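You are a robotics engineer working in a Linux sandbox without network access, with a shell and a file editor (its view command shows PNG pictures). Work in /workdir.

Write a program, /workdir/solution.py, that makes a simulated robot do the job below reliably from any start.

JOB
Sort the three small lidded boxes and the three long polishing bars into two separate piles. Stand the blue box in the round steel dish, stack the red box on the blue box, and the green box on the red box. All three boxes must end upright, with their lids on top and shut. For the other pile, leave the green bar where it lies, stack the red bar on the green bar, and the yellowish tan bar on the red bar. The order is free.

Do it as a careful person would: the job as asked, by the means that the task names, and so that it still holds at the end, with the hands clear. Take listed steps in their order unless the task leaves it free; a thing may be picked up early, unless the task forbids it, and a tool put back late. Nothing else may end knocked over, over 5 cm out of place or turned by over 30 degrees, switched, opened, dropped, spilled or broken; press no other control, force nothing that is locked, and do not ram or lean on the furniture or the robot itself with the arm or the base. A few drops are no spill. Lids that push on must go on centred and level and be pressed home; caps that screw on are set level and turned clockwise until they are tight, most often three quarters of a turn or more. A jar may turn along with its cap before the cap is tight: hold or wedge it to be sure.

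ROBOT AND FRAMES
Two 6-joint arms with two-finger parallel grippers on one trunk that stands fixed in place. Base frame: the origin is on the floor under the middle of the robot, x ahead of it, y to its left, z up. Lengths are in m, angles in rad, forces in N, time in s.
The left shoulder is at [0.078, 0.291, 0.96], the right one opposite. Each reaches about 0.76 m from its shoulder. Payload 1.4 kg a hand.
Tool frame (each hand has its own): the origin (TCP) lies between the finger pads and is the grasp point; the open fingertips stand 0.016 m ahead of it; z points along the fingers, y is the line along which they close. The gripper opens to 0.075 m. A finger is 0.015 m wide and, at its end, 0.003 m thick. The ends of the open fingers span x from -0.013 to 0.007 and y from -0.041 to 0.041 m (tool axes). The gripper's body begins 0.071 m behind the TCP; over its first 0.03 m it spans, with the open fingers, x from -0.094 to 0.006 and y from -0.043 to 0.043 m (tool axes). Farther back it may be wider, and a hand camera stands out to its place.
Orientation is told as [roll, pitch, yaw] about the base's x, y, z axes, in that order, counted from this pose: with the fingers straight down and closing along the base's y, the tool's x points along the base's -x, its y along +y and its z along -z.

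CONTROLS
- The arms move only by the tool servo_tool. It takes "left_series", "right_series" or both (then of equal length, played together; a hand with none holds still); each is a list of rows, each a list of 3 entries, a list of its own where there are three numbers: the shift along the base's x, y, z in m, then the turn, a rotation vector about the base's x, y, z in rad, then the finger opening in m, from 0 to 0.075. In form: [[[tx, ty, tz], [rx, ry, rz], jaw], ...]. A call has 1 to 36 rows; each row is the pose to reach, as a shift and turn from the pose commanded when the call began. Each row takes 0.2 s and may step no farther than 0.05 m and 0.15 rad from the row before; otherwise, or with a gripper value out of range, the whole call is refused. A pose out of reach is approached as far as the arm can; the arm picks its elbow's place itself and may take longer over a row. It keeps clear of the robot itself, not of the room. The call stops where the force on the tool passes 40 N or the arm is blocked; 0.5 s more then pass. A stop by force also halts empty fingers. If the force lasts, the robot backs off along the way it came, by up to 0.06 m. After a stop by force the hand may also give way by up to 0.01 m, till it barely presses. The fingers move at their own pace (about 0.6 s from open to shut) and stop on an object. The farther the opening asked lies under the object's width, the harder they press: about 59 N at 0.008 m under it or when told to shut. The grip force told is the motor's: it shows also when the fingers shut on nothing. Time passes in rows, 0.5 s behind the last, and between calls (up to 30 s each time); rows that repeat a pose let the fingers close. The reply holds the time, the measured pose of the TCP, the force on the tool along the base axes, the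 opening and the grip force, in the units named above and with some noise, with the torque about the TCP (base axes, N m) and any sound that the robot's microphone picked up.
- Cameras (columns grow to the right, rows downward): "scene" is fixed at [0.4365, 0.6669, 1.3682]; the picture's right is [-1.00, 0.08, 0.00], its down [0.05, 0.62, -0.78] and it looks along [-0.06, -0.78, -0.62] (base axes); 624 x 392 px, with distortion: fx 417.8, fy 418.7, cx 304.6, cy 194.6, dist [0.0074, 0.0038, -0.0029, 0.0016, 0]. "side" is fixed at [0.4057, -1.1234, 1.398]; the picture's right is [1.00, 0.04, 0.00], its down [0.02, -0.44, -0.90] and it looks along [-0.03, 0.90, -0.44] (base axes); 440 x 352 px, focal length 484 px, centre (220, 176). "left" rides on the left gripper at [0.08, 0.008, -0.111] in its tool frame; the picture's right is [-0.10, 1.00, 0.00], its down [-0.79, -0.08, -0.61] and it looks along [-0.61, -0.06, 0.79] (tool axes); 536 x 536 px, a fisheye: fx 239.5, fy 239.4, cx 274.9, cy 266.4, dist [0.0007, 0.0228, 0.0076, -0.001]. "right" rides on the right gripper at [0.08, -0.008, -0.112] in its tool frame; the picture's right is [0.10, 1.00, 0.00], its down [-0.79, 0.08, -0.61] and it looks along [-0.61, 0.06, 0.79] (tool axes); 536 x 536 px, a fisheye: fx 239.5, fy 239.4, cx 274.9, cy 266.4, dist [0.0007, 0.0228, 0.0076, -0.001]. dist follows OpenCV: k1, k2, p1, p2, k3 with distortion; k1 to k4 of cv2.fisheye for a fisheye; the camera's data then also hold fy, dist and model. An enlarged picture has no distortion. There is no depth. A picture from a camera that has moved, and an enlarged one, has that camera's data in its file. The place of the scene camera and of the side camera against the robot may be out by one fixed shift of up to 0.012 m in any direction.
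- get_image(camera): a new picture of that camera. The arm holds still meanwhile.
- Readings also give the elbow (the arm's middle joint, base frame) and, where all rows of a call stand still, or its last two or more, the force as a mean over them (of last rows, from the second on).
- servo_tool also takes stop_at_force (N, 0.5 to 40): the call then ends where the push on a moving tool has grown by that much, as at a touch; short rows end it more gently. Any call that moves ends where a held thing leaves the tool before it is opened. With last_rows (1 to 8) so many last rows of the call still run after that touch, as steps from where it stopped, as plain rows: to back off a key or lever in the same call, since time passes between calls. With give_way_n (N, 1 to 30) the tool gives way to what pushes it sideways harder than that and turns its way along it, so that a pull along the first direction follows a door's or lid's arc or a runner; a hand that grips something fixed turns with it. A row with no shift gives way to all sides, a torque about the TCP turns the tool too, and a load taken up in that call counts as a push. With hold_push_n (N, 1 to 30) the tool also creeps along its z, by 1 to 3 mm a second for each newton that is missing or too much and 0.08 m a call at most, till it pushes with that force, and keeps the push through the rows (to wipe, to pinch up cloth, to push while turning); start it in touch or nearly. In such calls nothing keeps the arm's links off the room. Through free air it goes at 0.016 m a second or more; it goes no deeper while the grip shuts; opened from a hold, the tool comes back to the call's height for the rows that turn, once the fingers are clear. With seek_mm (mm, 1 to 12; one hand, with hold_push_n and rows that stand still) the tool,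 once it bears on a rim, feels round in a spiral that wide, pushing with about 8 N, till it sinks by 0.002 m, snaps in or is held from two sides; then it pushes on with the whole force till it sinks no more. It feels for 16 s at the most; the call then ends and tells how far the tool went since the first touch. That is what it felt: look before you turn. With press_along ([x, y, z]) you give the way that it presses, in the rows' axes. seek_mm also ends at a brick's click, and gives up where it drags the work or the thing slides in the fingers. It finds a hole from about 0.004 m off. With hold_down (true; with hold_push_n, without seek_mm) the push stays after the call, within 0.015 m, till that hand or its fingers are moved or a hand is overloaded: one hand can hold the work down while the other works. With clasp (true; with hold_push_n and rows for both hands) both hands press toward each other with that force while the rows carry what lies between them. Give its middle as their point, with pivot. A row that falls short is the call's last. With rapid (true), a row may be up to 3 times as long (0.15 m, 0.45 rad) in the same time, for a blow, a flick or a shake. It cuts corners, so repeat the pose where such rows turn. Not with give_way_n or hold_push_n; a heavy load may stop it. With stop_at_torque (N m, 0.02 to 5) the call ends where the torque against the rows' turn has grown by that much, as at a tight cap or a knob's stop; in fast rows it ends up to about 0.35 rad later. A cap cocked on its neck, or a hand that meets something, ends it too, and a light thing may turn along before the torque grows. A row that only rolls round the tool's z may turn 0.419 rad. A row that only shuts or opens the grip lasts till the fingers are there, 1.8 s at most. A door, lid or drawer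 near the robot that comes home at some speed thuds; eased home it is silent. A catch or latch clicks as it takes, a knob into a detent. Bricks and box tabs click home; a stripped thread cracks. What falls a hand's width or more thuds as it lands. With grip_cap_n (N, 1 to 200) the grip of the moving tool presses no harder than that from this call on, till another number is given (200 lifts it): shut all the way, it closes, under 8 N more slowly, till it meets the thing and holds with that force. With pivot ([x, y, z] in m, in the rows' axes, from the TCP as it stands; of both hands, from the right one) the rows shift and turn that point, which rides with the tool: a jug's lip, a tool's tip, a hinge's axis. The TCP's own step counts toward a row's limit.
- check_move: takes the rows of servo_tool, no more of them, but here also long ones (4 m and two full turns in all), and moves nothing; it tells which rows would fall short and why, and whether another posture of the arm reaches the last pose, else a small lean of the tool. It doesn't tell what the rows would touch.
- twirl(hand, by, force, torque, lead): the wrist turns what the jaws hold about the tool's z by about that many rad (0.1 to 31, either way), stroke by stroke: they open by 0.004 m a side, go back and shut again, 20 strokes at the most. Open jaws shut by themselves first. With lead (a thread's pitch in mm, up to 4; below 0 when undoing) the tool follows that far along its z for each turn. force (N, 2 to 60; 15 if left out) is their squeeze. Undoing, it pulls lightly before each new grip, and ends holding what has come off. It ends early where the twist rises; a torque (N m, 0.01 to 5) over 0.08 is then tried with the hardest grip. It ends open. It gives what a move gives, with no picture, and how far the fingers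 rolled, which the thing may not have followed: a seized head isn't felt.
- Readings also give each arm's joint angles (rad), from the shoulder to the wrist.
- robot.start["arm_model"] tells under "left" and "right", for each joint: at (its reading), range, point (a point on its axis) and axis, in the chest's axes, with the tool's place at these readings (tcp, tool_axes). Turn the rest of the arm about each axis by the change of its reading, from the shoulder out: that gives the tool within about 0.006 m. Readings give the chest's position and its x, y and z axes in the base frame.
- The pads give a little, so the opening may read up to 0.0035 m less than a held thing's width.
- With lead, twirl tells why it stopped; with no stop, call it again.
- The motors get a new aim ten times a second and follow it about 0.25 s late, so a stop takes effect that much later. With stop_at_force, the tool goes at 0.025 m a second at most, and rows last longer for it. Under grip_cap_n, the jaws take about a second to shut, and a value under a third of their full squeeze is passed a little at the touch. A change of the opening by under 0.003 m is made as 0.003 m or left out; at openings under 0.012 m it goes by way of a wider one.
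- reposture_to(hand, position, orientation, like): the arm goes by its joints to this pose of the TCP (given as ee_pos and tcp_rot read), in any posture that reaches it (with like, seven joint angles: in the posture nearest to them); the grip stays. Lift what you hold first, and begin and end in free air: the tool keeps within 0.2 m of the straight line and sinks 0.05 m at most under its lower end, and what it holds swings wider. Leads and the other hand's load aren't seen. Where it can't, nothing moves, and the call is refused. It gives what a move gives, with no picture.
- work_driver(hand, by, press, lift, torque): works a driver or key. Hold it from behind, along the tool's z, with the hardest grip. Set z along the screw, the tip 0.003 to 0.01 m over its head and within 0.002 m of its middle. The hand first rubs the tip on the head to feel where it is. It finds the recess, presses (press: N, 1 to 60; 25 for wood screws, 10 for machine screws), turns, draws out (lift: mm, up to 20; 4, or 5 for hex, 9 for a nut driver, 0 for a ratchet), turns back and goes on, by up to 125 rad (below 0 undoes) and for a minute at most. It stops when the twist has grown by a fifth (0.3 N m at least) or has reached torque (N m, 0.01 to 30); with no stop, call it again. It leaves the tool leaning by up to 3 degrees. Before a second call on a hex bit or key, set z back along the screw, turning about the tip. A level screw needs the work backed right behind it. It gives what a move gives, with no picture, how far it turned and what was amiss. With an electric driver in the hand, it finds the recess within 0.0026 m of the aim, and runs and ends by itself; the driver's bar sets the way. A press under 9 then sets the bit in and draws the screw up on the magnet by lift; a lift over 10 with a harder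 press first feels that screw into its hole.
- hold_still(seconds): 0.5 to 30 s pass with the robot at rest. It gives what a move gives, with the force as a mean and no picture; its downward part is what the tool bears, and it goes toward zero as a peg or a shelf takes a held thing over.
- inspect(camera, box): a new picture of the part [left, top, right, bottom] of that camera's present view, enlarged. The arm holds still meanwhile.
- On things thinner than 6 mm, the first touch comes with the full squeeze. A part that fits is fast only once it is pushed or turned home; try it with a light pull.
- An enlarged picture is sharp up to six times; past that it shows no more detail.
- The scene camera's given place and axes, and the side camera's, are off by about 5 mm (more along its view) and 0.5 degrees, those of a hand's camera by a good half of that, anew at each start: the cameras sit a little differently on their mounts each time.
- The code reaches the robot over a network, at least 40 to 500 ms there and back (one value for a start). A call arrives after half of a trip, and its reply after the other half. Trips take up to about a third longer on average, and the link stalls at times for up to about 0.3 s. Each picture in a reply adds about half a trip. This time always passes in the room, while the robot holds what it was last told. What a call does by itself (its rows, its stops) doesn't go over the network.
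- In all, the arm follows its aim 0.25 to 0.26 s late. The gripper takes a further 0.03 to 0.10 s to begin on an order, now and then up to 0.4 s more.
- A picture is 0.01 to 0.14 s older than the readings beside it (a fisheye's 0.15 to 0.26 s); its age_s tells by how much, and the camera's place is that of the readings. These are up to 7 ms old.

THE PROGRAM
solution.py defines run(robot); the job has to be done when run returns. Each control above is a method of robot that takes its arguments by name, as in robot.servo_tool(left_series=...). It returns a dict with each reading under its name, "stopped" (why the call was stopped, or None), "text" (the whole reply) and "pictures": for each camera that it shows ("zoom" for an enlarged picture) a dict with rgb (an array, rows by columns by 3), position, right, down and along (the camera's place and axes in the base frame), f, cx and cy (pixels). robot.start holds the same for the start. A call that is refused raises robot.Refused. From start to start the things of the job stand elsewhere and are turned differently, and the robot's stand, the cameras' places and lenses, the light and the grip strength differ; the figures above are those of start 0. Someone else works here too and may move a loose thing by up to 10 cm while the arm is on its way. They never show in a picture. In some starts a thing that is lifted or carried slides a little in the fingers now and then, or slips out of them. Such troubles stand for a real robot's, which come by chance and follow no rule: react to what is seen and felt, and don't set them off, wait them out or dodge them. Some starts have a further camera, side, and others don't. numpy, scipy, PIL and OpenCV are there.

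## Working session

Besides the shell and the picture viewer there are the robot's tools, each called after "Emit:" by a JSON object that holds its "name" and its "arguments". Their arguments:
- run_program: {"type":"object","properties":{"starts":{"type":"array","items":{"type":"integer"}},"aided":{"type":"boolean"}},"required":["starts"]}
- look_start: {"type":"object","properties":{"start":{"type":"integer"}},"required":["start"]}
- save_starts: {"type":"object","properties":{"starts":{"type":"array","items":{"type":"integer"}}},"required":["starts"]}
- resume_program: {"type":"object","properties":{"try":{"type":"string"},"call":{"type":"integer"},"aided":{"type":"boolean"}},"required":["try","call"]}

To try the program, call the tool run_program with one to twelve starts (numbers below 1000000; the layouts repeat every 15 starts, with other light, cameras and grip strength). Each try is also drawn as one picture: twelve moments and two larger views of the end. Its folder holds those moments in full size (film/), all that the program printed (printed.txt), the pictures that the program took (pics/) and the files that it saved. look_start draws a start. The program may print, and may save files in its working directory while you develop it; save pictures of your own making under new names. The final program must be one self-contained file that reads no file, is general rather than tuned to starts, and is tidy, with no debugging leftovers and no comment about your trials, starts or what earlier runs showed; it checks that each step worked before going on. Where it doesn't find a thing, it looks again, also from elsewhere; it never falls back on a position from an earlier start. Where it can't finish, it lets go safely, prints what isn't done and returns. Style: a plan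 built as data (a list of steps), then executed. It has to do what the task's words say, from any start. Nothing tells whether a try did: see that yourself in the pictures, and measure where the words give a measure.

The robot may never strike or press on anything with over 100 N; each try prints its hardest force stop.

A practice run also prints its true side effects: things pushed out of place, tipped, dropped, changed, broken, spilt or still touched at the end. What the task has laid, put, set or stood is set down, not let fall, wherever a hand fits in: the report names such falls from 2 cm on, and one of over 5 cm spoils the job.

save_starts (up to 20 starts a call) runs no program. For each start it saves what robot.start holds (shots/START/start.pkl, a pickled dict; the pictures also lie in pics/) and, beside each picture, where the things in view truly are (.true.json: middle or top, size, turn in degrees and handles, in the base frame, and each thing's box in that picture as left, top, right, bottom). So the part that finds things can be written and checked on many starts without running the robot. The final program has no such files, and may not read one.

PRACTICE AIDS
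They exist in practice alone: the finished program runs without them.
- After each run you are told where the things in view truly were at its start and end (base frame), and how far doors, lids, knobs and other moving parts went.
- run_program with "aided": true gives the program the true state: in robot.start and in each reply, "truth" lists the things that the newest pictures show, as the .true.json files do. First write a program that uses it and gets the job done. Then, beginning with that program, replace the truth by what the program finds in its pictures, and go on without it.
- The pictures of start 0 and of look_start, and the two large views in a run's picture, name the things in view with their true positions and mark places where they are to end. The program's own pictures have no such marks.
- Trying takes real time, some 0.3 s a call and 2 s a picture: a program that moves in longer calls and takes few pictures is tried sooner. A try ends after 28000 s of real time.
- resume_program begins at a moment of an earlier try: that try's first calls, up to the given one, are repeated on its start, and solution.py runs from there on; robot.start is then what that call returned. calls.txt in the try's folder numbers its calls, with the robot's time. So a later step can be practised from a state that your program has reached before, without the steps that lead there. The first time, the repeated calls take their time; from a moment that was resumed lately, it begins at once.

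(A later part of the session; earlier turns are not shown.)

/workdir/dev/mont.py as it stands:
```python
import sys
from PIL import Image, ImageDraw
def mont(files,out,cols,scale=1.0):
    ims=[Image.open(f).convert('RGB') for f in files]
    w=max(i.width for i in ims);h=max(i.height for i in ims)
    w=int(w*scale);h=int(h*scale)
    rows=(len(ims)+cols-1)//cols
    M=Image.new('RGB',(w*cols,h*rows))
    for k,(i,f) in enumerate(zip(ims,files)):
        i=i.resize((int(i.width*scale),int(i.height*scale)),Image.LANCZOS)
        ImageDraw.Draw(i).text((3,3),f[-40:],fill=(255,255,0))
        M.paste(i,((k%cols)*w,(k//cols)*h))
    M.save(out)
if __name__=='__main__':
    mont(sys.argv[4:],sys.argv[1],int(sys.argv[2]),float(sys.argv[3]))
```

Emit:
{"name": "run_program", "arguments": {"starts": [1,4,7,12], "aided": true}}

```text
start 1: the program ran to its end; ended at 300 s after 181 calls; force stops 0; side effects: none; picture: runs/010_start1/film.png
truly, at the start (base frame, m): ring box middle [0.347, 0.046, 0.77], turned -124.0 degrees; steel parts dish middle [0.53, 0.09, 0.781], turned 90.0 degrees; ring box middle [0.369, 0.145, 0.77], turned 56.0 degrees; blue ring box lid middle [0.347, 0.046, 0.791], turned to -0.0 degrees (shut 0.0, open 95.0); ring box middle [0.42, 0.311, 0.77], turned -26.0 degrees; red ring box lid middle [0.369, 0.145, 0.791], turned to -0.0 degrees (shut 0.0, open 95.0); red rouge bar middle [0.374, -0.135, 0.772], turned -70.0 degrees; green compound bar middle [0.513, -0.043, 0.772], turned -79.0 degrees; new tan compound bar middle [0.519, -0.127, 0.772], turned -79.0 degrees; green ring box lid middle [0.42, 0.311, 0.791], turned to -0.0 degrees (shut 0.0, open 95.0); motor cord middle [0.641, -0.412, 0.782]; mid-size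 patterned cast silver ring middle [0.62, 0.328, 0.77], turned 174.0 degrees; small cast silver signet ring middle [0.616, 0.366, 0.768], turned -119.0 degrees
truly, at the end (base frame, m): ring box middle [0.527, 0.093, 0.784], turned -135.0 degrees; steel parts dish middle [0.53, 0.09, 0.781], turned 90.0 degrees; ring box middle [0.53, 0.094, 0.821], turned 45.0 degrees; blue ring box lid middle [0.527, 0.094, 0.805], turned to -0.0 degrees (shut 0.0, open 95.0); ring box middle [0.528, 0.094, 0.858], turned -135.0 degrees; red ring box lid middle [0.53, 0.093, 0.842], turned to -0.0 degrees (shut 0.0, open 95.0); red rouge bar middle [0.513, -0.044, 0.796], turned -79.0 degrees; green compound bar middle [0.513, -0.043, 0.772], turned -79.0 degrees; new tan compound bar middle [0.513, -0.044, 0.82], turned -79.0 degrees
truly, parts that move: blue ring box lid turns from 0 (shut) to 95 (open) degrees: -0 at the start, -0 to -0 on the way, -0 at the end; red ring box lid turns from 0 (shut) to 95 (open) degrees: -0 at the start, -0 to 0.1 on the way, -0 at the end; green ring box lid turns from 0 (shut) to 95 (open) degrees: -0 at the start, -0 to -0 on the way, -0 at the end; outlet switch turns from -12 (shut) to 12 (open) degrees: 12 at the start, 12 to 12 on the way, 12 at the end; sanding spindle turns from 0 (shut) to 360 (open) degrees: 0 at the start, 0 to 0 on the way, 0 at the end
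clock 299.4 pictures 63 real 237

start 4: the program ran to its end; ended at 273 s after 171 calls; force stops 0; side effects: ring box tipped; ring box tipped; ring box lid is still touched; picture: runs/010_start4/film.png
truly, at the start (base frame, m): ring box middle [0.343, 0.034, 0.77], turned -59.0 degrees; steel parts dish middle [0.53, 0.125, 0.781], turned -3.0 degrees; ring box middle [0.391, 0.153, 0.77], turned -82.0 degrees; blue ring box lid middle [0.343, 0.034, 0.791], turned to -0.0 degrees (shut 0.0, open 95.0); ring box middle [0.508, 0.266, 0.77], turned 18.0 degrees; red ring box lid middle [0.391, 0.153, 0.791], turned to -0.0 degrees (shut 0.0, open 95.0); red rouge bar middle [0.38, -0.05, 0.772], turned 90.0 degrees; green compound bar middle [0.538, -0.053, 0.772], turned -67.0 degrees; new tan compound bar middle [0.355, -0.115, 0.772], turned 111.0 degrees; green ring box lid middle [0.508, 0.266, 0.791], turned to -0.0 degrees (shut 0.0, open 95.0); mid-size patterned cast silver ring middle [0.62, 0.328, 0.77], turned 174.0 degrees; small cast silver signet ring middle [0.616, 0.366, 0.768], turned -119.0 degrees; casting dish middle [0.635, 0.35, 0.769], turned 94.0 degrees; small narrow plain cast silver ring middle [0.654, 0.318, 0.768], turned -27.0 degrees; mid-size cast silver signet ring middle [0.653, 0.351, 0.769], turned 40.0 degrees; large wide plain cast silver ring middle [0.648, 0.383, 0.769], turned 107.0 degrees
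truly, at the end (base frame, m): ring box middle [0.532, 0.138, 0.784], turned -80.0 degrees; steel parts dish middle [0.53, 0.125, 0.781], turned -3.0 degrees; ring box middle [0.539, 0.092, 0.807], turned -78.0 degrees; blue ring box lid middle [0.531, 0.138, 0.805], turned to -0.0 degrees (shut 0.0, open 95.0); ring box middle [0.114, 0.54, 0.923], turned 164.0 degrees; red ring box lid middle [0.543, 0.076, 0.825], turned to 6.6 degrees (shut 0.0, open 95.0); red rouge bar middle [0.538, -0.052, 0.796], turned 113.0 degrees; green compound bar middle [0.538, -0.053, 0.772], turned -67.0 degrees; new tan compound bar middle [0.537, -0.053, 0.82], turned 114.0 degrees; green ring box lid middle [0.119, 0.562, 0.958], turned to 45.0 degrees (shut 0.0, open 95.0)
truly, parts that move: blue ring box lid turns from 0 (shut) to 95 (open) degrees: -0 at the start, -0 to -0 on the way, -0 at the end; red ring box lid turns from 0 (shut) to 95 (open) degrees: -0 at the start, -0 to 6.7 on the way, 6.6 at the end; green ring box lid turns from 0 (shut) to 95 (open) degrees: -0 at the start, -0 to 45 on the way, 45 at the end; outlet switch turns from -12 (shut) to 12 (open) degrees: 12 at the start, 12 to 12 on the way, 12 at the end; sanding spindle turns from 0 (shut) to 360 (open) degrees: 0 at the start, 0 to 0 on the way, 0 at the end
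the red box is not where it was
clock 272.6 pictures 60 real 221

start 7: the program ran to its end; ended at 196 s after 105 calls; force stops 0; side effects: ring box is still touched; ring box lid is still touched; picture: runs/010_start7/film.png
truly, at the start (base frame, m): ring box middle [0.296, 0.013, 0.77], turned -96.0 degrees; steel parts dish middle [0.473, 0.057, 0.781], turned -89.0 degrees; ring box middle [0.336, 0.184, 0.77], turned 127.0 degrees; blue ring box lid middle [0.296, 0.013, 0.791], turned to -0.0 degrees (shut 0.0, open 95.0); ring box middle [0.379, 0.268, 0.77], turned 84.0 degrees; red ring box lid middle [0.336, 0.184, 0.791], turned to -0.0 degrees (shut 0.0, open 95.0); red rouge bar middle [0.354, -0.118, 0.772], turned 110.0 degrees; green compound bar middle [0.475, -0.12, 0.772], turned -29.0 degrees; new tan compound bar middle [0.424, -0.235, 0.772], turned -81.0 degrees; green ring box lid middle [0.379, 0.268, 0.791], turned to -0.0 degrees (shut 0.0, open 95.0); mid-size patterned cast silver ring middle [0.57, 0.278, 0.77], turned 174.0 degrees; small cast silver signet ring middle [0.566, 0.316, 0.768], turned -119.0 degrees; casting dish middle [0.585, 0.3, 0.769], turned 94.0 degrees; small narrow plain cast silver ring middle [0.604, 0.268, 0.768], turned -27.0 degrees; mid-size cast silver signet ring middle [0.603, 0.301, 0.769], turned 40.0 degrees; large wide plain cast silver ring middle [0.598, 0.333, 0.769], turned 107.0 degrees
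truly, at the end (base frame, m): ring box middle [0.129, 0.567, 0.956], turned -16.0 degrees; steel parts dish middle [0.473, 0.057, 0.781], turned -89.0 degrees; ring box middle [0.336, 0.184, 0.77], turned 127.0 degrees; blue ring box lid middle [0.128, 0.567, 0.977], turned to 0.1 degrees (shut 0.0, open 95.0); ring box middle [0.379, 0.268, 0.77], turned 84.0 degrees; red ring box lid middle [0.336, 0.184, 0.791], turned to -0.0 degrees (shut 0.0, open 95.0); red rouge bar middle [0.476, -0.121, 0.796], turned 151.0 degrees; green compound bar middle [0.475, -0.12, 0.772], turned -29.0 degrees; new tan compound bar middle [0.475, -0.118, 0.82], turned -29.0 degrees; green ring box lid middle [0.379, 0.268, 0.791], turned to -0.0 degrees (shut 0.0, open 95.0)
truly, parts that move: blue ring box lid turns from 0 (shut) to 95 (open) degrees: -0 at the start, -0 to 0.1 on the way, 0.1 at the end; red ring box lid turns from 0 (shut) to 95 (open) degrees: -0 at the start, -0 to -0 on the way, -0 at the end; green ring box lid turns from 0 (shut) to 95 (open) degrees: -0 at the start, -0 to -0 on the way, -0 at the end; sanding spindle turns from 0 (shut) to 360 (open) degrees: 0 at the start, 0 to 0 on the way, 0 at the end
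the dish is not where it was
clock 195.3 pictures 37 real 146

start 12: the program ran to its end; ended at 348 s after 206 calls; force stops 0; side effects: none; picture: runs/010_start12/film.png
truly, at the start (base frame, m): ring box middle [0.407, 0.002, 0.77], turned -164.0 degrees; steel parts dish middle [0.58, 0.04, 0.781], turned 90.0 degrees; ring box middle [0.438, 0.087, 0.77], turned 145.0 degrees; blue ring box lid middle [0.407, 0.002, 0.791], turned to -0.0 degrees (shut 0.0, open 95.0); ring box middle [0.482, 0.314, 0.77], turned 54.0 degrees; red ring box lid middle [0.438, 0.087, 0.791], turned to -0.0 degrees (shut 0.0, open 95.0); red rouge bar middle [0.423, -0.11, 0.772], turned -67.0 degrees; green compound bar middle [0.555, -0.112, 0.772], turned -95.0 degrees; new tan compound bar middle [0.466, -0.308, 0.772], turned -73.0 degrees; green ring box lid middle [0.482, 0.314, 0.791], turned to -0.0 degrees (shut 0.0, open 95.0); mid-size patterned cast silver ring middle [0.67, 0.278, 0.77], turned 174.0 degrees; small cast silver signet ring middle [0.666, 0.316, 0.768], turned -119.0 degrees; casting dish middle [0.685, 0.3, 0.769], turned 94.0 degrees; small narrow plain cast silver ring middle [0.704, 0.268, 0.768], turned -27.0 degrees; mid-size cast silver signet ring middle [0.703, 0.301, 0.769], turned 40.0 degrees; large wide plain cast silver ring middle [0.698, 0.333, 0.769], turned 107.0 degrees
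truly, at the end (base frame, m): ring box middle [0.583, 0.04, 0.784], turned 118.0 degrees; steel parts dish middle [0.58, 0.04, 0.781], turned 90.0 degrees; ring box middle [0.582, 0.034, 0.821], turned 31.0 degrees; blue ring box lid middle [0.584, 0.04, 0.805], turned to -0.0 degrees (shut 0.0, open 95.0); ring box middle [0.581, 0.033, 0.858], turned 60.0 degrees; red ring box lid middle [0.582, 0.034, 0.842], turned to -0.0 degrees (shut 0.0, open 95.0); red rouge bar middle [0.553, -0.111, 0.796], turned -95.0 degrees; green compound bar middle [0.555, -0.112, 0.772], turned -95.0 degrees; new tan compound bar middle [0.553, -0.111, 0.82], turned -95.0 degrees
truly, parts that move: blue ring box lid turns from 0 (shut) to 95 (open) degrees: -0 at the start, -0 to -0 on the way, -0 at the end; red ring box lid turns from 0 (shut) to 95 (open) degrees: -0 at the start, -0 to -0 on the way, -0 at the end; green ring box lid turns from 0 (shut) to 95 (open) degrees: -0 at the start, -0 to 0.7 on the way, -0 at the end; sanding spindle turns from 0 (shut) to 360 (open) degrees: 0 at the start, 0 to 0 on the way, 0 at the end
clock 347.2 pictures 68 real 268
```

```bash
cd /workdir/runs && grep -v "neighbour\|survey" 010_start1/log.txt | sed -n '/left \[0.52/,$p' | cut -c1-170; echo; grep -v "neighbour\|survey" 010_start4/log.txt | sed -n '/measure dish/,$p' | cut -c1-170
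```

```text
[128 #24] travel left [0.529 0.084 0.882] merit 0.000 cruise 0.923
[139 #25] locate dish [((0.75), ([0.529, 0.09 ])), ((0.17), ([0.656, 0.179])), ((0.03), ([ 0.627, -0.011])), ((0.01), ([0.529, 0.127]))]
[139 #26] measure dish [0.5262 0.0871] yaw 0 q 0.74 share 0.97 lean [ 2.3  1.1 -0.8] sag -5.2 err [-3.8 -2.9  0. ] yaw 0.0
[139 #26] travel left [0.346 0.038 0.867] merit 0.000 cruise 0.870
[147 #27] locate blue box [((0.9), ([0.35, 0.04]))]
[147 #28] measure blue box [0.3468 0.0407] yaw 54 q 1.00 share 1.00 lean [ 0.2  2.1 -0. ] sag -3.8 err [-0.2 -5.3  0. ] yaw -1.9
[147 #28] grasp left pitch 20 cost 0.57 clasp -0.46 [-0.     0.003 -0.002] [-0.05 -0.03 -1.61]
[147 #28] travel left [0.345 0.042 0.867] merit 0.000 cruise 0.868
[155 #29] locate blue box [((0.98), ([0.345, 0.049]))]
[155 #30] measure blue box [0.3462 0.0455] yaw 55 q 1.00 share 1.00 lean [ 1.6  1.  -0.5] sag -3.0 err [-0.8 -0.5  0. ] yaw -0.9
[155 #30] grasp left pitch 20 cost 0.52 clasp -3.46 [-0.     0.005 -0.001] [ 0.04 -0.    0.02]
[159 #31] measure blue box [0.3453 0.0444] yaw 55 q 1.00 share 1.00 lean [ 1.7  0.8 -0.6] sag -2.7 err [-1.7 -1.6  0. ] yaw -1.0
[159 #31]   off [-0.6 -1.   0.1] [ 0.1 -0.3 -0. ]
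[165 #32] measure blue box [0.3453 0.042 ] yaw 55 q 1.00 share 0.79 lean [ 1.7  0.3 -0.6] sag -1.7 err [-1.7 -4.   0. ] yaw -1.2
[165 #32]   off [-0.2 -0.2 -1.4] [ 0.5  0.6 -0. ]
[167 #32]   grip 0.0535 46.2
[169 #32]   grip 0.0535 47.2
[169 #33] hold blue box q 1.00 share 0.60 change(tool) [0.7 0.3 0.3] [-0.5  0.3  0.2] y -0.0 err [-1.2 -3.6 -0.3] tilt 0.6 true (0, -0.0)
[169 #33] travel left [0.528 0.09  0.861] merit 0.000 cruise 0.855
[176 #33]   grip 0.0535 46.9
[176 #34] locate dish [((0.78), ([0.528, 0.091])), ((0.1), ([0.65 , 0.176])), ((0.02), ([0.572, 0.112])), ((0.02), ([0.56 , 0.132]))]
[176 #35] hold blue box q 1.00 share 0.60 change(tool) [-0.7 -0.3  1. ] [0.2 0.7 0.2] y -0.3 err [-0.4 -2.4 -2.5] tilt 0.9 true (1, 0.0)
[176 #35] measure dish [0.5278 0.0902] yaw 0 q 0.85 share 0.78 lean [ 2.4  0.2 -0.9] sag -3.8 err [-2.2  0.2  0. ] yaw 0.0
[180 #35]   grip 0.0535 46.9
[180 #36] hold blue box q 1.00 share 0.61 change(tool) [-0.2  0.   0.2] [-0.1  0.3 -0.2] y -0.3 err [-0.1 -3.  -4.3] tilt 0.3 true (2, 0.0)
[180 #36] measure dish [0.5279 0.0897] yaw 0 q 0.86 share 0.77 lean [ 2.4  0.2 -0.9] sag -3.9 err [-2.1 -0.3  0. ] yaw 0.0
[180 #36]   off [-1.4 -0.8  0.4] [-0.4 -0.1 -0.6]
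[186 #37]   touch -4.0000000000000036 [-0.6 -1.1  6.4] [4.0, -1.0, 7.9] (([0.5285, 0.093 , 0.796 ]), 2)
[191 #38] measure blue box [0.5252 0.0921] yaw 45 q 0.99 share 1.00 lean [ 1.8  0.5 -0.6] sag -12.6 err [ -1.8  -1.9 -11. ] yaw -1.3
[191 #38] placed blue box [-2.8  2.4  3. ]
[191 #38] travel left [0.366 0.145 0.867] merit 0.000 cruise 0.862
[198 #39] locate red box [((0.93), ([0.366, 0.147]))]
[198 #40] measure red box [0.3677 0.145 ] yaw 56 q 1.00 share 1.00 lean [ 2.2 -0.  -0.7] sag -2.8 err [-1.3  0.   0. ] yaw -0.2
[198 #40] grasp left pitch 25 cost 0.13 clasp -3.00 [ 0.001  0.001 -0.009] [-0.04 -0.07 -0.01]
[205 #41] measure red box [0.3679 0.1451] yaw 56 q 1.00 share 1.00 lean [ 2.1 -0.2 -0.7] sag -1.2 err [-1.1  0.1  0. ] yaw -0.0
[205 #41]   off [-0.5  0.3 -1.1] [-0.1  0.2  0.3]
[208 #42] measure red box [0.3677 0.1447] yaw 56 q 1.00 share 0.77 lean [ 2.4 -0.8 -0.8] sag 0.1 err [-1.3 -0.3  0. ] yaw 0.2
[208 #42]   off [ 0.3 -0.1 -0.3] [0.4 0.2 0.3]
[210 #42]   grip 0.0535 46.7
[212 #42]   grip 0.0535 46.5
[212 #43] hold red box q 1.00 share 0.59 change(tool) [-0.9  0.  -0.4] [-0.1  0.3 -0.1] y 0.2 err [-0.3 -0.2  0.3] tilt 0.2 true (0, -0.0)
[212 #43] travel left [0.537 0.084 0.862] merit 0.000 cruise 0.855
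[219 #43]   grip 0.0535 46.8
[219 #44] locate blue box [((0.78), ([0.528, 0.09 ])), ((0.01), ([0.534, 0.049])), ((0.0), ([0.505, 0.078]))]
[219 #45] hold red box q 1.00 share 0.57 change(tool) [-0.4 -0.1  0.7] [ 0.   0.1 -0.1] y 0.1 err [-0.9 -2.   1.1] tilt 0.4 true (0, 0.1)
[219 #45] measure blue box [0.5269 0.0924] yaw 45 q 0.94 share 0.72 lean [ 1.6 -0.6 -0.5] sag -12.4 err [ -0.1  -1.6 -11. ] yaw -1.0
[224 #45]   grip 0.0535 46.5
[224 #46] hold red box q 1.00 share 0.58 change(tool) [ 0.1  0.  -0.2] [ 0.  -0.1 -0. ] y 0.1 err [ -0.7  -1.  -12.7] tilt 0.3 true (1, 0.1)
[224 #46] measure blue box [0.5269 0.0925] yaw 45 q 0.99 share 0.59 lean [ 1.6 -0.6 -0.5] sag -10.7 err [ -0.1  -1.5 -11. ] yaw -0.8
[224 #46]   off [-0.3  0.5 -2.5] [0.1 0.3 0.1]
[226 #47]   touch -4.0000000000000036 [-0.1  0.5 -3.8] [0.1, -0.5, 1.0] (([0.528 , 0.094 , 0.8335]), 1)
[228 #48]   touch -7.837424447809327 [ 0.8  0.4 -4.8] [0.3, -0.1, 3.9] (([0.529, 0.094, 0.833]), 1)
[233 #49] measure red box [0.5287 0.0933] yaw 45 q 1.00 share 1.00 lean [ 1.9 -1.  -0.6] sag -7.7 err [-0.3 -0.7 -6. ] yaw -0.2
[233 #49] placed red box [ 1.8  0.8 42. ]
[233 #49] travel left [0.42  0.312 0.867] merit 0.000 cruise 0.885
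[239 #50] locate green box [((0.93), ([0.419, 0.314])), ((0.05), ([0.389, 0.326]))]
[239 #51] measure green box [0.4193 0.3134] yaw -26 q 0.99 share 1.00 lean [ 2.3 -1.7 -0.9] sag 1.9 err [-0.7  2.4  0. ] yaw -0.4
[239 #51] grasp left pitch 30 cost 0.16 clasp -0.54 [-0.002 -0.002 -0.012] [-0.    0.02  1.58]
[239 #51] travel left [0.418 0.311 0.867] merit 0.000 cruise 0.873
[247 #52] locate green box [((0.92), ([0.424, 0.314]))]
[247 #53] measure green box [0.4211 0.3118] yaw -27 q 1.00 share 1.00 lean [ 1.3  0.4 -0.3] sag -1.7 err [1.1 0.8 0. ] yaw -1.2
[247 #53] grasp left pitch 25 cost 0.13 clasp -3.54 [ 0.001 -0.001  0.002] [-0.06  0.   -0.02]
[252 #54] measure green box [0.4198 0.3109] yaw -27 q 0.99 share 1.00 lean [ 1.3  0.7 -0.3] sag -0.5 err [-0.2 -0.1  0. ] yaw -1.1
[252 #54]   off [-0.6 -1.4 -0.6] [ 0.6 -0.4 -0.2]
[255 #55] measure green box [0.4194 0.3075] yaw -27 q 1.00 share 0.77 lean [ 1.3  0.8 -0.3] sag 0.3 err [-0.6 -3.5  0. ] yaw -1.3
[255 #55]   off [-0.8 -2.1 -0.6] [ 0.1 -0.  -0.2]
[257 #55]   grip 0.0535 46.8
[259 #55]   grip 0.0535 46.5
[259 #56] hold green box q 1.00 share 0.61 change(tool) [-0.4  0.5 -0.1] [-0.1 -0.3  0.1] y 0.2 err [-0.3 -3.2 -0.1] tilt 0.5 true (0, -0.0)
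[259 #56] travel left [0.528 0.094 0.905] merit 0.000 cruise 0.892
[271 #56]   grip 0.0535 46.6
[271 #57] locate red box [((0.95), ([0.527, 0.093])), ((0.06), ([0.666, 0.168])), ((0.01), ([0.488, 0.003])), ((0.0), ([0.507, 0.003]))]
[271 #58] hold green box q 0.96 share 0.60 change(tool) [-0.3 -0.2  0.4] [-0.3  0.1  0. ] y -0.0 err [-0.9 -3.1  0.1] tilt 0.7 true (2, 0.0)
[271 #58] measure red box [0.5261 0.0925] yaw 45 q 1.00 share 0.65 lean [ 2.3  0.6 -0.7] sag -7.3 err [-2.9 -1.5 -6. ] yaw -0.2
[278 #58]   grip 0.0535 47.0
[278 #59] hold green box q 0.94 share 0.60 change(tool) [ 0.1  0.1 -0. ] [-0.6 -0.2 -0.3] y 0.0 err [-0.7 -3.1 -6.8] tilt 0.4 true (2, 0.0)
[278 #59] measure red box [0.527 0.092] yaw 45 q 1.00 share 0.57 lean [ 2.3  0.6 -0.7] sag -7.4 err [-2. -2. -6.] yaw -0.1
[278 #59]   off [-0.3  0.6 -1.6] [-0.1  0.3 -0.3]
[281 #60]   touch -4.0000000000000036 [-0.3  1.  -6.4] [-4.1, 1.1, 1.4] (([0.527 , 0.0945, 0.87  ]), 2)
[282 #61]   touch -10.402039231546034 [ 0.2  0.5 -6.6] [-1.0, 0.3, 2.7] (([0.5275, 0.0945, 0.87  ]), 2)
[288 #62] measure green box [0.5273 0.0929] yaw -136 q 0.95 share 1.00 lean [ 2.1 -0.6 -0.7] sag -1.3 err [-0.7 -1.1 -1. ] yaw -0.8
[288 #62] placed green box [ 0.4  0.8 42. ]
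[288 #62] travel left [0.132 0.56  0.97 ] merit 0.000 cruise 0.952

[139 #28] measure dish [0.531  0.1225] yaw 0 q 0.61 share 1.00 lean [-1.6 -1.8  0.6] sag 1.2 err [ 1.  -2.5  0. ] yaw 0.0
[139 #28] travel left [0.361 0.041 0.867] merit 0.000 cruise 0.874
[144 #29] locate blue box [((0.83), ([0.338, 0.032])), ((0.15), ([0.348, 0.012])), ((0.1), ([0.33 , 0.031])), ((0.04), ([0.327, 0.014]))]
[144 #30] measure blue box [0.3411 0.034 ] yaw 32 q 0.88 share 1.00 lean [-3.4 -1.5  1.2] sag 3.0 err [-1.9  0.   0. ] yaw 0.9
[144 #30] grasp left pitch 20 cost 0.14 clasp 0.42 [-0.022 -0.008 -0.002] [-0.04  0.    1.67]
[144 #30] travel left [0.339 0.033 0.867] merit 0.000 cruise 0.868
[153 #31] locate blue box [((0.92), ([0.343, 0.042]))]
[153 #32] measure blue box [0.3487 0.0385] yaw 33 q 1.00 share 1.00 lean [ 0.7 -2.5 -0.2] sag 1.8 err [5.7 4.5 0. ] yaw 1.5
[153 #32] grasp left pitch 20 cost 0.14 clasp 3.42 [0.007 0.005 0.   ] [0.06 0.06 0.02]
[157 #33] measure blue box [0.3499 0.0395] yaw 33 q 1.00 share 1.00 lean [ 0.9 -2.7 -0.3] sag 2.4 err [6.9 5.5 0. ] yaw 1.9
[157 #33]   off [0.2 1.2 0.1] [0.2 0.3 0.2]
[160 #34] measure blue box [0.3494 0.039 ] yaw 33 q 1.00 share 0.78 lean [ 0.9 -3.1 -0.3] sag 3.5 err [6.4 5.  0. ] yaw 1.7
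[160 #34]   off [-0.3 -1.1 -1.2] [-0.   0.1 -0.3]
[162 #34]   grip 0.0533 53.1
[164 #34]   grip 0.0533 53.3
[164 #35] hold blue box q 1.00 share 0.62 change(tool) [-0.2 -2.7 -1.2] [-0.2 -0.2 -0.3] y -3.5 err [6.5 5.1 0.2] tilt 0.2 true (0, -0.0)
[164 #35] travel left [0.531 0.126 0.859] merit 0.000 cruise 0.854
[171 #35]   grip 0.0533 53.6
[171 #36] locate dish [((0.76), ([0.532, 0.122])), ((0.11), ([0.639, 0.182])), ((0.01), ([0.533, 0.158]))]
[171 #37] hold blue box q 1.00 share 0.62 change(tool) [-0.7 -0.5  1.1] [-0.5  1.7  0.4] y -4.0 err [ 3.9 -0.8 -1.5] tilt 1.9 true (3, 0.0)
[171 #37] measure dish [0.5319 0.1251] yaw 0 q 0.82 share 0.76 lean [-1.5 -1.7  0.5] sag 1.4 err [1.9 0.1 0. ] yaw 0.0
[180 #37]   grip 0.0533 52.8
[180 #38] hold blue box q 1.00 share 0.64 change(tool) [1.4 0.2 1.4] [ 0.1 -2.3 -0.5] y -3.7 err [ 6.5  1.  -2.9] tilt 2.5 true (8, 0.0)
[180 #38] measure dish [0.5347 0.1267] yaw 0 q 0.91 share 0.76 lean [-1.1 -1.7  0.4] sag 1.4 err [4.7 1.7 0. ] yaw 0.0
[180 #38]   off [ 0.9  1.8 -0.1] [ 0.2  2.6 -0.6]
[185 #39]   touch -4.0000000000000036 [ 3.9 -2.2 11. ] [-5.4, 0.9, 4.8] (([0.5324, 0.123 , 0.7985]), 7)
[190 #40] measure blue box [0.5386 0.1245] yaw 16 q 0.92 share 1.00 lean [-1.  -0.8  0.3] sag -7.6 err [  3.6   1.5 -11. ] yaw 1.9
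[190 #40] placed blue box [ 3.9 -2.2  3. ]
[190 #40] travel left [0.39  0.147 0.867] merit 0.000 cruise 0.858
[195 #41] locate red box [((0.95), ([0.388, 0.152])), ((0.07), ([0.367, 0.158]))]
[195 #42] measure red box [0.393 0.153] yaw 9 q 1.00 share 1.00 lean [-0.7 -2.1  0.2] sag 4.0 err [ 2. -0.  0.] yaw 1.3
[195 #42] grasp left pitch 30 cost 0.16 clasp 3.00 [-0.     0.007 -0.015] [ 0.03 -0.05 -0.05]
[199 #43] measure red box [0.3947 0.1531] yaw 9 q 1.00 share 1.00 lean [-0.8 -2.5  0.3] sag 5.7 err [3.7 0.1 0. ] yaw 1.4
[199 #43]   off [ 2.6 -0.1 -1.4] [-0.3  0.2  0.1]
[202 #44] measure red box [0.3955 0.1542] yaw 9 q 1.00 share 0.76 lean [-0.9 -3.2  0.3] sag 6.6 err [4.5 1.2 0. ] yaw 1.4
[202 #44]   off [ 1.3  0.6 -1.2] [-0.4  0.9  0.5]
[204 #44]   grip 0.0533 52.7
[206 #44]   grip 0.0533 53.1
[206 #45] hold red box q 1.00 share 0.62 change(tool) [ 0.2 -4.  -0.5] [-0.1  1.2  0.5] y -3.6 err [5.1 0.1 0.1] tilt 1.1 true (0, -0.0)
[206 #45] travel left [0.547 0.13  0.863] merit 0.000 cruise 0.857
[213 #45]   grip 0.0533 53.2
[213 #46] locate blue box [((0.47), ([0.545, 0.127])), ((0.05), ([0.525, 0.127]))]
[213 #47] hold red box q 1.00 share 0.63 change(tool) [0.6 0.1 0.8] [-0.  -2.6  0.1] y -3.5 err [7.3 2.3 0.4] tilt 2.6 true (4, 0.1)
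[213 #47] measure blue box [0.5432 0.1265] yaw 17 q 0.74 share 0.76 lean [-1.2 -3.3  0.5] sag -4.3 err [  8.2   3.5 -11. ] yaw 2.7
[219 #47]   grip 0.0533 53.2
[219 #48] hold red box q 1.00 share 0.63 change(tool) [ 0.1 -0.1 -0.3] [ 0.1 -0.3  0.1] y -3.6 err [ 5.9  0.8 -9.4] tilt 0.2 true (2, 0.1)
[219 #48] measure blue box [0.5427 0.1252] yaw 17 q 0.82 share 0.59 lean [-1.1 -3.3  0.4] sag -5.6 err [  7.7   2.2 -11. ] yaw 2.5
[219 #48]   off [-0.6 -0.2  1.7] [0.2 0.2 0.3]
[222 #49]   touch -4.0000000000000036 [ 0.3  0.2 -3.4] [-0.2, 0.3, 1.4] (([0.5375, 0.125 , 0.834 ]), 2)
[223 #50]   touch -7.404097298614576 [ 0.4  0.4 -4.5] [0.7, -1.0, 2.4] (([0.5375, 0.1245, 0.833 ]), 2)
[228 #51] measure red box [0.5452 0.125 ] yaw 16 q 0.98 share 1.00 lean [-0.7 -4.3  0.2] sag -1.9 err [ 7.7  1.  -6. ] yaw 1.2
[228 #51] placed red box [ 2.5 -0.2 42. ]
[228 #51] travel left [0.511 0.273 0.867] merit 0.000 cruise 0.885
[235 #52] locate green box [((0.92), ([0.504, 0.252])), ((0.29), ([0.508, 0.24 ])), ((0.02), ([0.48 , 0.255]))]
[235 #53] measure green box [0.5059 0.2596] yaw 19 q 0.99 share 1.00 lean [-3.1 -0.8  1.8] sag 2.9 err [-2.1 -6.4  0. ] yaw 1.1
[235 #53] grasp left pitch 30 cost 0.16 clasp -3.00 [-0.006 -0.01  -0.009] [ 0.01  0.06 -0.01]
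[239 #54] measure green box [0.5049 0.2606] yaw 19 q 1.00 share 1.00 lean [-3.2 -0.3  1.8] sag 2.5 err [-3.1 -5.4  0. ] yaw 1.1
[239 #54]   off [-1.9  1.9 -0.2] [-0.2 -0.3  0.3]
[245 #55] measure green box [0.5045 0.2613] yaw 19 q 1.00 share 0.83 lean [-3.1 -0.6  1.8] sag 3.2 err [-3.5 -4.7  0. ] yaw 1.1
[245 #55]   off [-3.6  0.5 -1.2] [0.4 0.5 0.1]
[247 #56] measure green box [0.5045 0.2606] yaw 19 q 1.00 share 0.77 lean [-3.  -0.9  1.7] sag 3.1 err [-3.5 -5.4  0. ] yaw 1.1
[247 #56]   off [-0.4 -0.1 -0.6] [ 0.4  0.2 -0.2]
[249 #56]   grip 0.0533 53.2
[251 #56]   grip 0.0533 53.4
[251 #57] hold green box q 1.00 share 0.63 change(tool) [-0.  -3.3  0. ] [-0.1  0.2  0. ] y -3.7 err [-3.5 -5.   0.2] tilt 0.5 true (0, -0.0)
[251 #57] travel left [0.538 0.108 0.905] merit 0.000 cruise 0.899
[261 #57]   grip 0.0533 52.3
[261 #58] locate red box [((0.28), ([0.512, 0.086])), ((0.11), ([0.52 , 0.081])), ((0.1), ([0.52 , 0.079])), ((0.0), ([ 0.506, -0.015]))]
[261 #59] hold green box q 0.51 share 0.64 change(tool) [ 1.4 -0.1  0.4] [ 0.3 -0.1 -0.7] y -3.8 err [ 9.1  4.  19.1] tilt 0.6 true (17, 33.9)
[261 #59] measure failed red box 0.4666666666666667 1.0 0.9995789112124227
[261 #59] TROUBLE the red box is not where it was
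[261 #59] travel left [0.132 0.56  0.97 ] merit 0.000 cruise 0.939
```

```bash
cd /workdir/runs && grep -v "neighbour\|survey" 010_start7/log.txt | tail -32 | cut -c1-200; grep "grip" 010_start12/log.txt | tail -12
```

```text
[111 #23]   off [3.5 0.6 1.2] [-0.2 -0.4 -0.5]
[113 #23]   grip 0.0296 52.1
[113 #24] hold tan bar q 1.00 share 0.55 change(tool) [ 0.2 -0.1 -0.5] [-0.3  0.5  0. ] y -1.9 err [ 2.9 -9.   4.6] tilt 0.7 true (2,)
[113 #24] measure red bar [ 0.4784 -0.1279] yaw 65 q 1.00 share 0.21 lean [-0.2 -3.8  0.9] sag 4.1 err [ 2.4 -6.9  0. ] yaw 3.8
[113 #24]   off [ 0.4 -0.  -1.4] [ 0.4 -0.5 -0.3]
[116 #25]   touch -4.0000000000000036 [-0.3 -1.   3.8] [3.0, 2.2, 4.5] (([ 0.475, -0.118,  0.82 ]), 2)
[121 #26] measure tan bar [ 0.4792 -0.1281] yaw 65 q 1.00 share 1.00 lean [ 1.1 -4.9  0.7] sag -0.2 err [  4.2 -10.1   0. ] yaw 3.6
[121 #26] placed tan bar [ 0.8 -0.2 24. ]
[121 #26] travel right [ 0.132 -0.56   0.97 ] merit 0.000 cruise 0.926
[132 #26] travel left [0.455 0.056 0.882] merit 0.000 cruise 0.923
[144 #27] locate dish [((0.66), ([0.473, 0.058])), ((0.22), ([ 0.601, -0.025])), ((0.14), ([0.592, 0.144])), ((0.02), ([0.464, 0.093]))]
[144 #28] measure dish [0.4739 0.0569] yaw 0 q 0.70 share 0.97 lean [ 0.2 -0.6 -0.1] sag 0.6 err [ 0.9 -0.1  0. ] yaw 0.0
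[144 #28] travel left [ 0.28  -0.002  0.867] merit 0.000 cruise 0.874
[151 #29] locate blue box [((0.91), ([0.295, 0.013]))]
[151 #30] measure blue box [0.2968 0.0129] yaw 84 q 1.00 share 1.00 lean [-0.8 -0.9  0.3] sag 0.6 err [ 0.8 -0.1  0. ] yaw 0.1
[151 #30] grasp left pitch 0 cost 0.88 clasp -0.39 [ 0.017  0.014 -0.001] [0.28 0.28 1.48]
[151 #30] travel left [0.297 0.013 0.866] merit 0.000 cruise 0.866
[159 #31] locate blue box [((0.85), ([0.298, 0.017]))]
[159 #32] measure blue box [0.2986 0.016 ] yaw 84 q 1.00 share 1.00 lean [ 0.2 -0.6  0.3] sag -0.5 err [2.6 3.  0. ] yaw -0.1
[159 #32] grasp left pitch 0 cost 0.88 clasp -3.39 [0.002 0.003 0.002] [ 0.02 -0.01 -0.  ]
[164 #33] measure blue box [0.2975 0.016 ] yaw 84 q 1.00 share 1.00 lean [ 0.4 -0.7  0.3] sag 0.1 err [1.5 3.  0. ] yaw -0.1
[164 #33]   off [-0.1 -0.4  0. ] [0.2 0.1 0. ]
[169 #34] measure blue box [0.2974 0.015 ] yaw 84 q 1.00 share 0.74 lean [ 0.3 -0.7  0.3] sag 0.4 err [1.4 2.  0. ] yaw -0.2
[169 #34]   off [ 1.1 -1.5  0.1] [-0.  -0.3 -0.1]
[172 #34]   grip 0.0534 52.5
[174 #34]   grip 0.0534 52.1
[174 #35] hold blue box q 1.00 share 0.54 change(tool) [-0.   1.6 -0.8] [-0.2 -0.1 -0.1] y 0.3 err [1.3 1.6 0.1] tilt 0.2 true (0, -0.0)
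[174 #35] travel left [0.473 0.056 0.857] merit 0.000 cruise 0.852
[183 #35]   grip 0.0534 52.1
[183 #36] locate dish [((0.1), ([ 0.617, -0.079])), ((0.08), ([ 0.386, -0.054]))]
[183 #36] TROUBLE the dish is not where it was
[183 #36] travel left [0.132 0.56  0.97 ] merit 0.000 cruise 0.918
[195 #37]   grip 0.0532 56.6
[200 #39]   grip 0.0532 56.8
[256 #48]   grip 0.0532 57.2
[258 #48]   grip 0.0532 57.3
[269 #49]   grip 0.0532 56.6
[276 #51]   grip 0.0532 56.4
[279 #52]   grip 0.0532 56.9
[304 #59]   grip 0.0532 57.7
[306 #59]   grip 0.0532 57.1
[315 #60]   grip 0.0535 57.0
[321 #62]   grip 0.0535 57.3
[325 #63]   grip 0.0535 56.9
```

```bash
cd /workdir && python dev/mont.py view/a.png 4 0.7 runs/010_start4/fit_03[578]*blue* runs/010_start4/fit_040* runs/010_start4/fit_047* runs/010_start4/fit_057* runs/010_start4/fit_059* $(ls runs/010_start4/pics/*left.png | tail -1) $(ls runs/010_start7/pics/*left.png | tail -1); grep -n "" runs/010_start4/moves.txt | sed -n '/ 249\./,$p;/:249\./,$p' | head -12 | cut -c1-200
```

```text
(no output)
```

View /workdir/view/a.png

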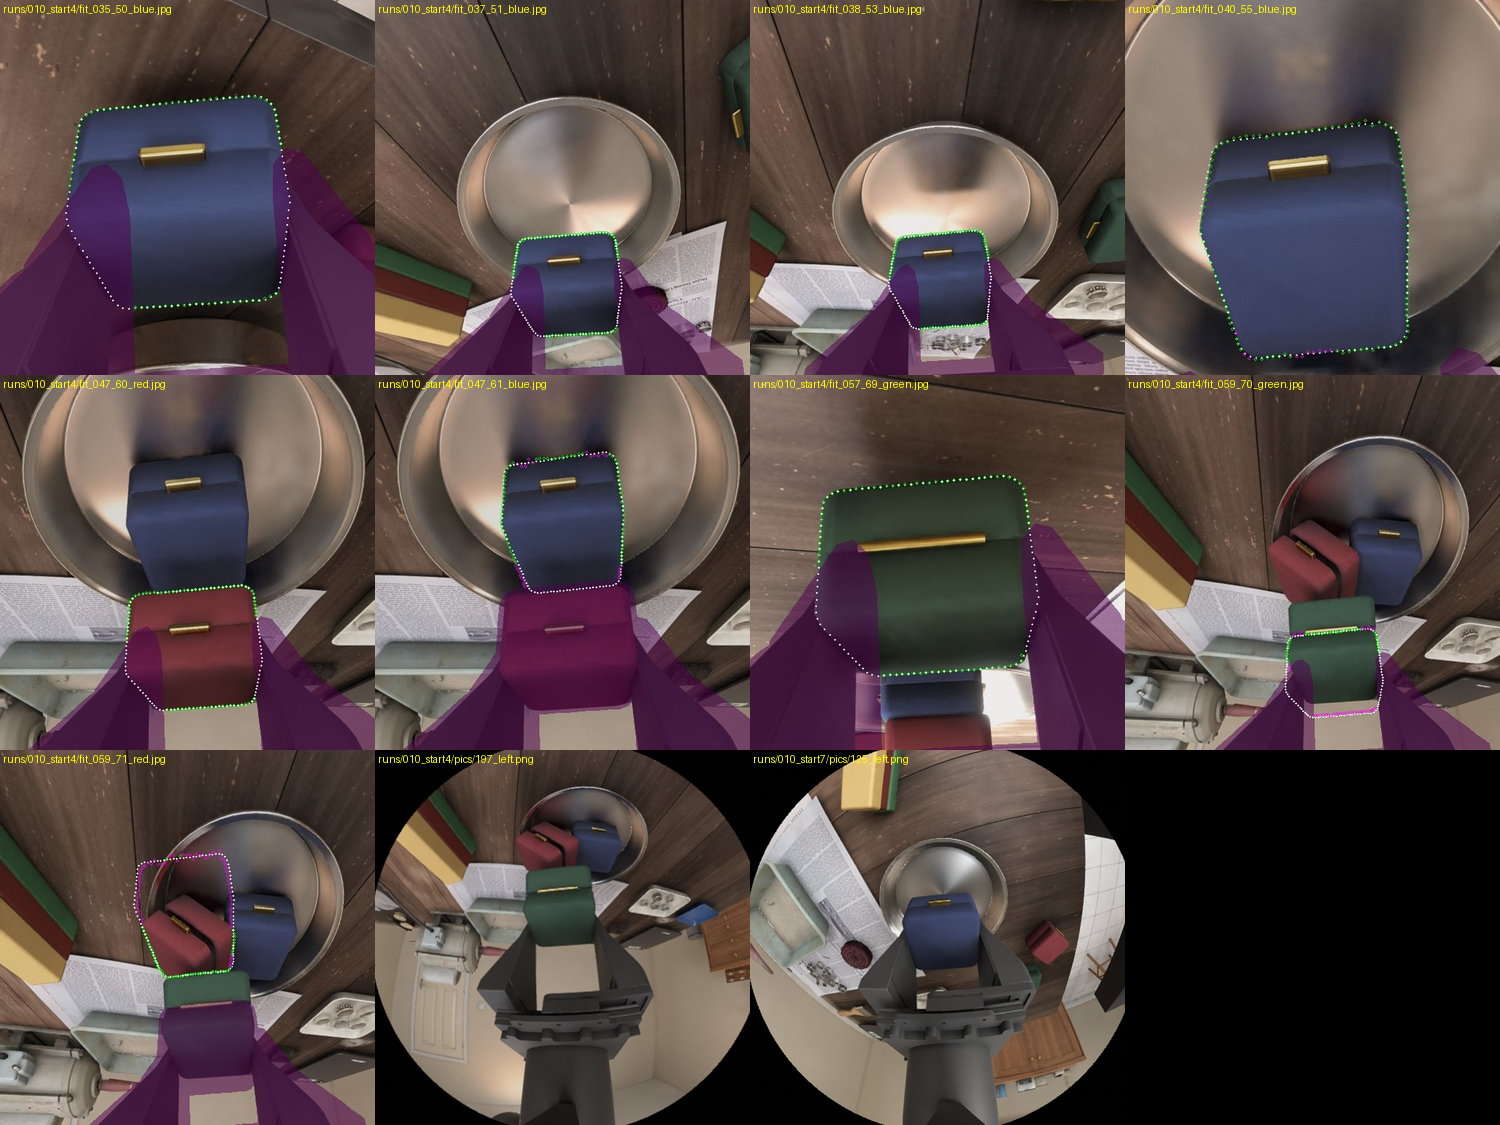

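```bash
cd /workdir && tail -14 runs/010_start4/moves.txt | cut -c1-200; tail -22 runs/010_start4/calls.txt | cut -c1-220; ls runs/010_start4/film
```

```text
237.6 left rows 5 last [ -5.6 -10.2 -21.7] pos [0.503, 0.2631, 0.8507] F [-5.5, -0.3, -1.0] w 0.0703 gf 0 lag [  5. -10.  24. -22.  13.  13.] 
239.4 left rows 6 last [ -1.4  -3.2 -21.3] pos [0.5058, 0.2615, 0.834] F [-0.3, 0.4, 0.8] w 0.0703 gf 0 lag [ 6.  7. -4. -2. 11.  5.] 
242.7 left rows 12 last [ -4.1   4.7 -56.9] pos [0.5019, 0.2646, 0.7762] F [-0.4, -1.4, 2.9] w 0.0703 gf 0 lag [  5.   4.  23. -14.  -0.  -0.] 
243.9 left rows 3 last [12.  -0.9 15.6] pos [0.5068, 0.2636, 0.7796] F [-1.9, 0.1, -1.5] w 0.0703 gf 0 lag [  2.   7.  16. -11.  -0.  -1.] 
245.2 left rows 3 last [-2.9 -0.2  0.2] pos [0.5071, 0.2637, 0.7803] F [4.8, 0.7, -1.9] w 0.0703 gf 0 lag [  4. -20.  11. -14.   7.   8.] 
246.7 left rows 3 last [-3.6  0.5 -1.2] pos [0.5039, 0.2636, 0.7799] F [3.9, 0.5, -1.5] w 0.0703 gf 0 lag [  6. -24.  20. -12.  10.  13.] 
248.8 left rows 3 last [0 0 0] pos [0.5039, 0.2634, 0.7799] F [1.5, 0.7, -0.9] w 0.0533 gf 53 lag [  5. -20.  15.  -5.  12.   7.] 
250.9 left rows 7 last [ 5.   0.1 25. ] pos [0.506, 0.2641, 0.8001] F [0.3, 0.6, -2.5] w 0.0533 gf 53 lag [  5. -20.  15.  -5.  12.   7.] 
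254.1 left rows 11 last [-0.7 -0.  92.4] pos [0.5056, 0.2648, 0.891] F [1.1, -0.5, -2.1] w 0.0533 gf 52 lag [  6. -27.   3.  -1.  10.   8.] 
259.7 left rows 25 last [  30.1 -157.7   -3.1] pos [0.5386, 0.1069, 0.9018] F [-5.5, 2.5, -1.0] w 0.0533 gf 53 lag [  7. -18. -11.   7.   8.   7.] 
261.0 left rows 3 last [0.4 2.8 7.9] pos [0.5393, 0.1083, 0.9014] F [4.1, -2.3, 0.0] w 0.0533 gf 52 lag [ 3. 10. -3.  0.  2.  8.] 
267.2 left rows 25 last [-156.5  387.9   34.5] pos [0.3842, 0.4978, 0.9372] F [5.3, 3.5, 0.4] w 0.0533 gf 54 lag [ -2. -15.  10.  -4.  -8.   6.] 
271.4 left rows 18 last [-250.7   60.3   28.8] pos [0.1348, 0.5596, 0.9679] F [2.2, 2.5, 0.4] w 0.0533 gf 53 lag [ -2. -11.   3.   9.  -7.  -2.] 
272.6 left rows 3 last [-3.3  3.  -2.3] pos [0.1312, 0.5598, 0.9665] F [0.7, 3.3, 0.8] w 0.0533 gf 53 lag [ -8. -12.   9.   5.  -3.  -6.] 
150 235.7 s inspect
151 237.6 s servo_tool
152 239.4 s servo_tool
153 239.6 s inspect
154 242.7 s servo_tool
155 243.9 s servo_tool
156 245.2 s servo_tool
157 245.3 s inspect
158 246.7 s servo_tool
159 246.8 s inspect
160 248.8 s servo_tool
161 250.9 s servo_tool
162 251.0 s inspect
163 254.1 s servo_tool
164 259.7 s servo_tool
165 261.0 s servo_tool
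166 261.1 s get_image
167 261.4 s inspect
168 267.2 s servo_tool
169 271.4 s servo_tool
170 272.6 s servo_tool
171 272.8 s inspect
00_0s.png
01_25s.png
02_42s.png
03_59s.png
04_78s.png
05_95s.png
06_108s.png
07_133s.png
08_160s.png
09_190s.png
10_228s.png
11_273s.png
```

```bash
cd /workdir && cat > solution.py <<'EOF'
import numpy as np
def run(robot):
    def show(tag):
        r=robot.get_image(camera='left')
        print(tag,[(t['name'],t['centre'],t.get('tilt'),t.get('now')) for t in r['truth'] if 'box' in t['name'] and t['centre'][2]>0.79 and t['centre'][1]>0.14])
    def go(d,n):
        r=robot.servo_tool(left_series=[[list(np.array(d)*(k+1)/n),[0,0,0],0.047] for k in range(n)])
        print(r['clock'],r['left_ee_pos'],r['left_gripper_width'],r['left_gripper_force'],r['stopped'],r['text'][-80:].replace('\n',' '))
        show('')
    show('start')
    for k in range(4): go([0,0,0.023],3)
    for k in range(5): go([0.003,-0.015,0],3)
    for k in range(5): go([-0.003,0.015,0],3)
EOF
```

```text
(no output)
```

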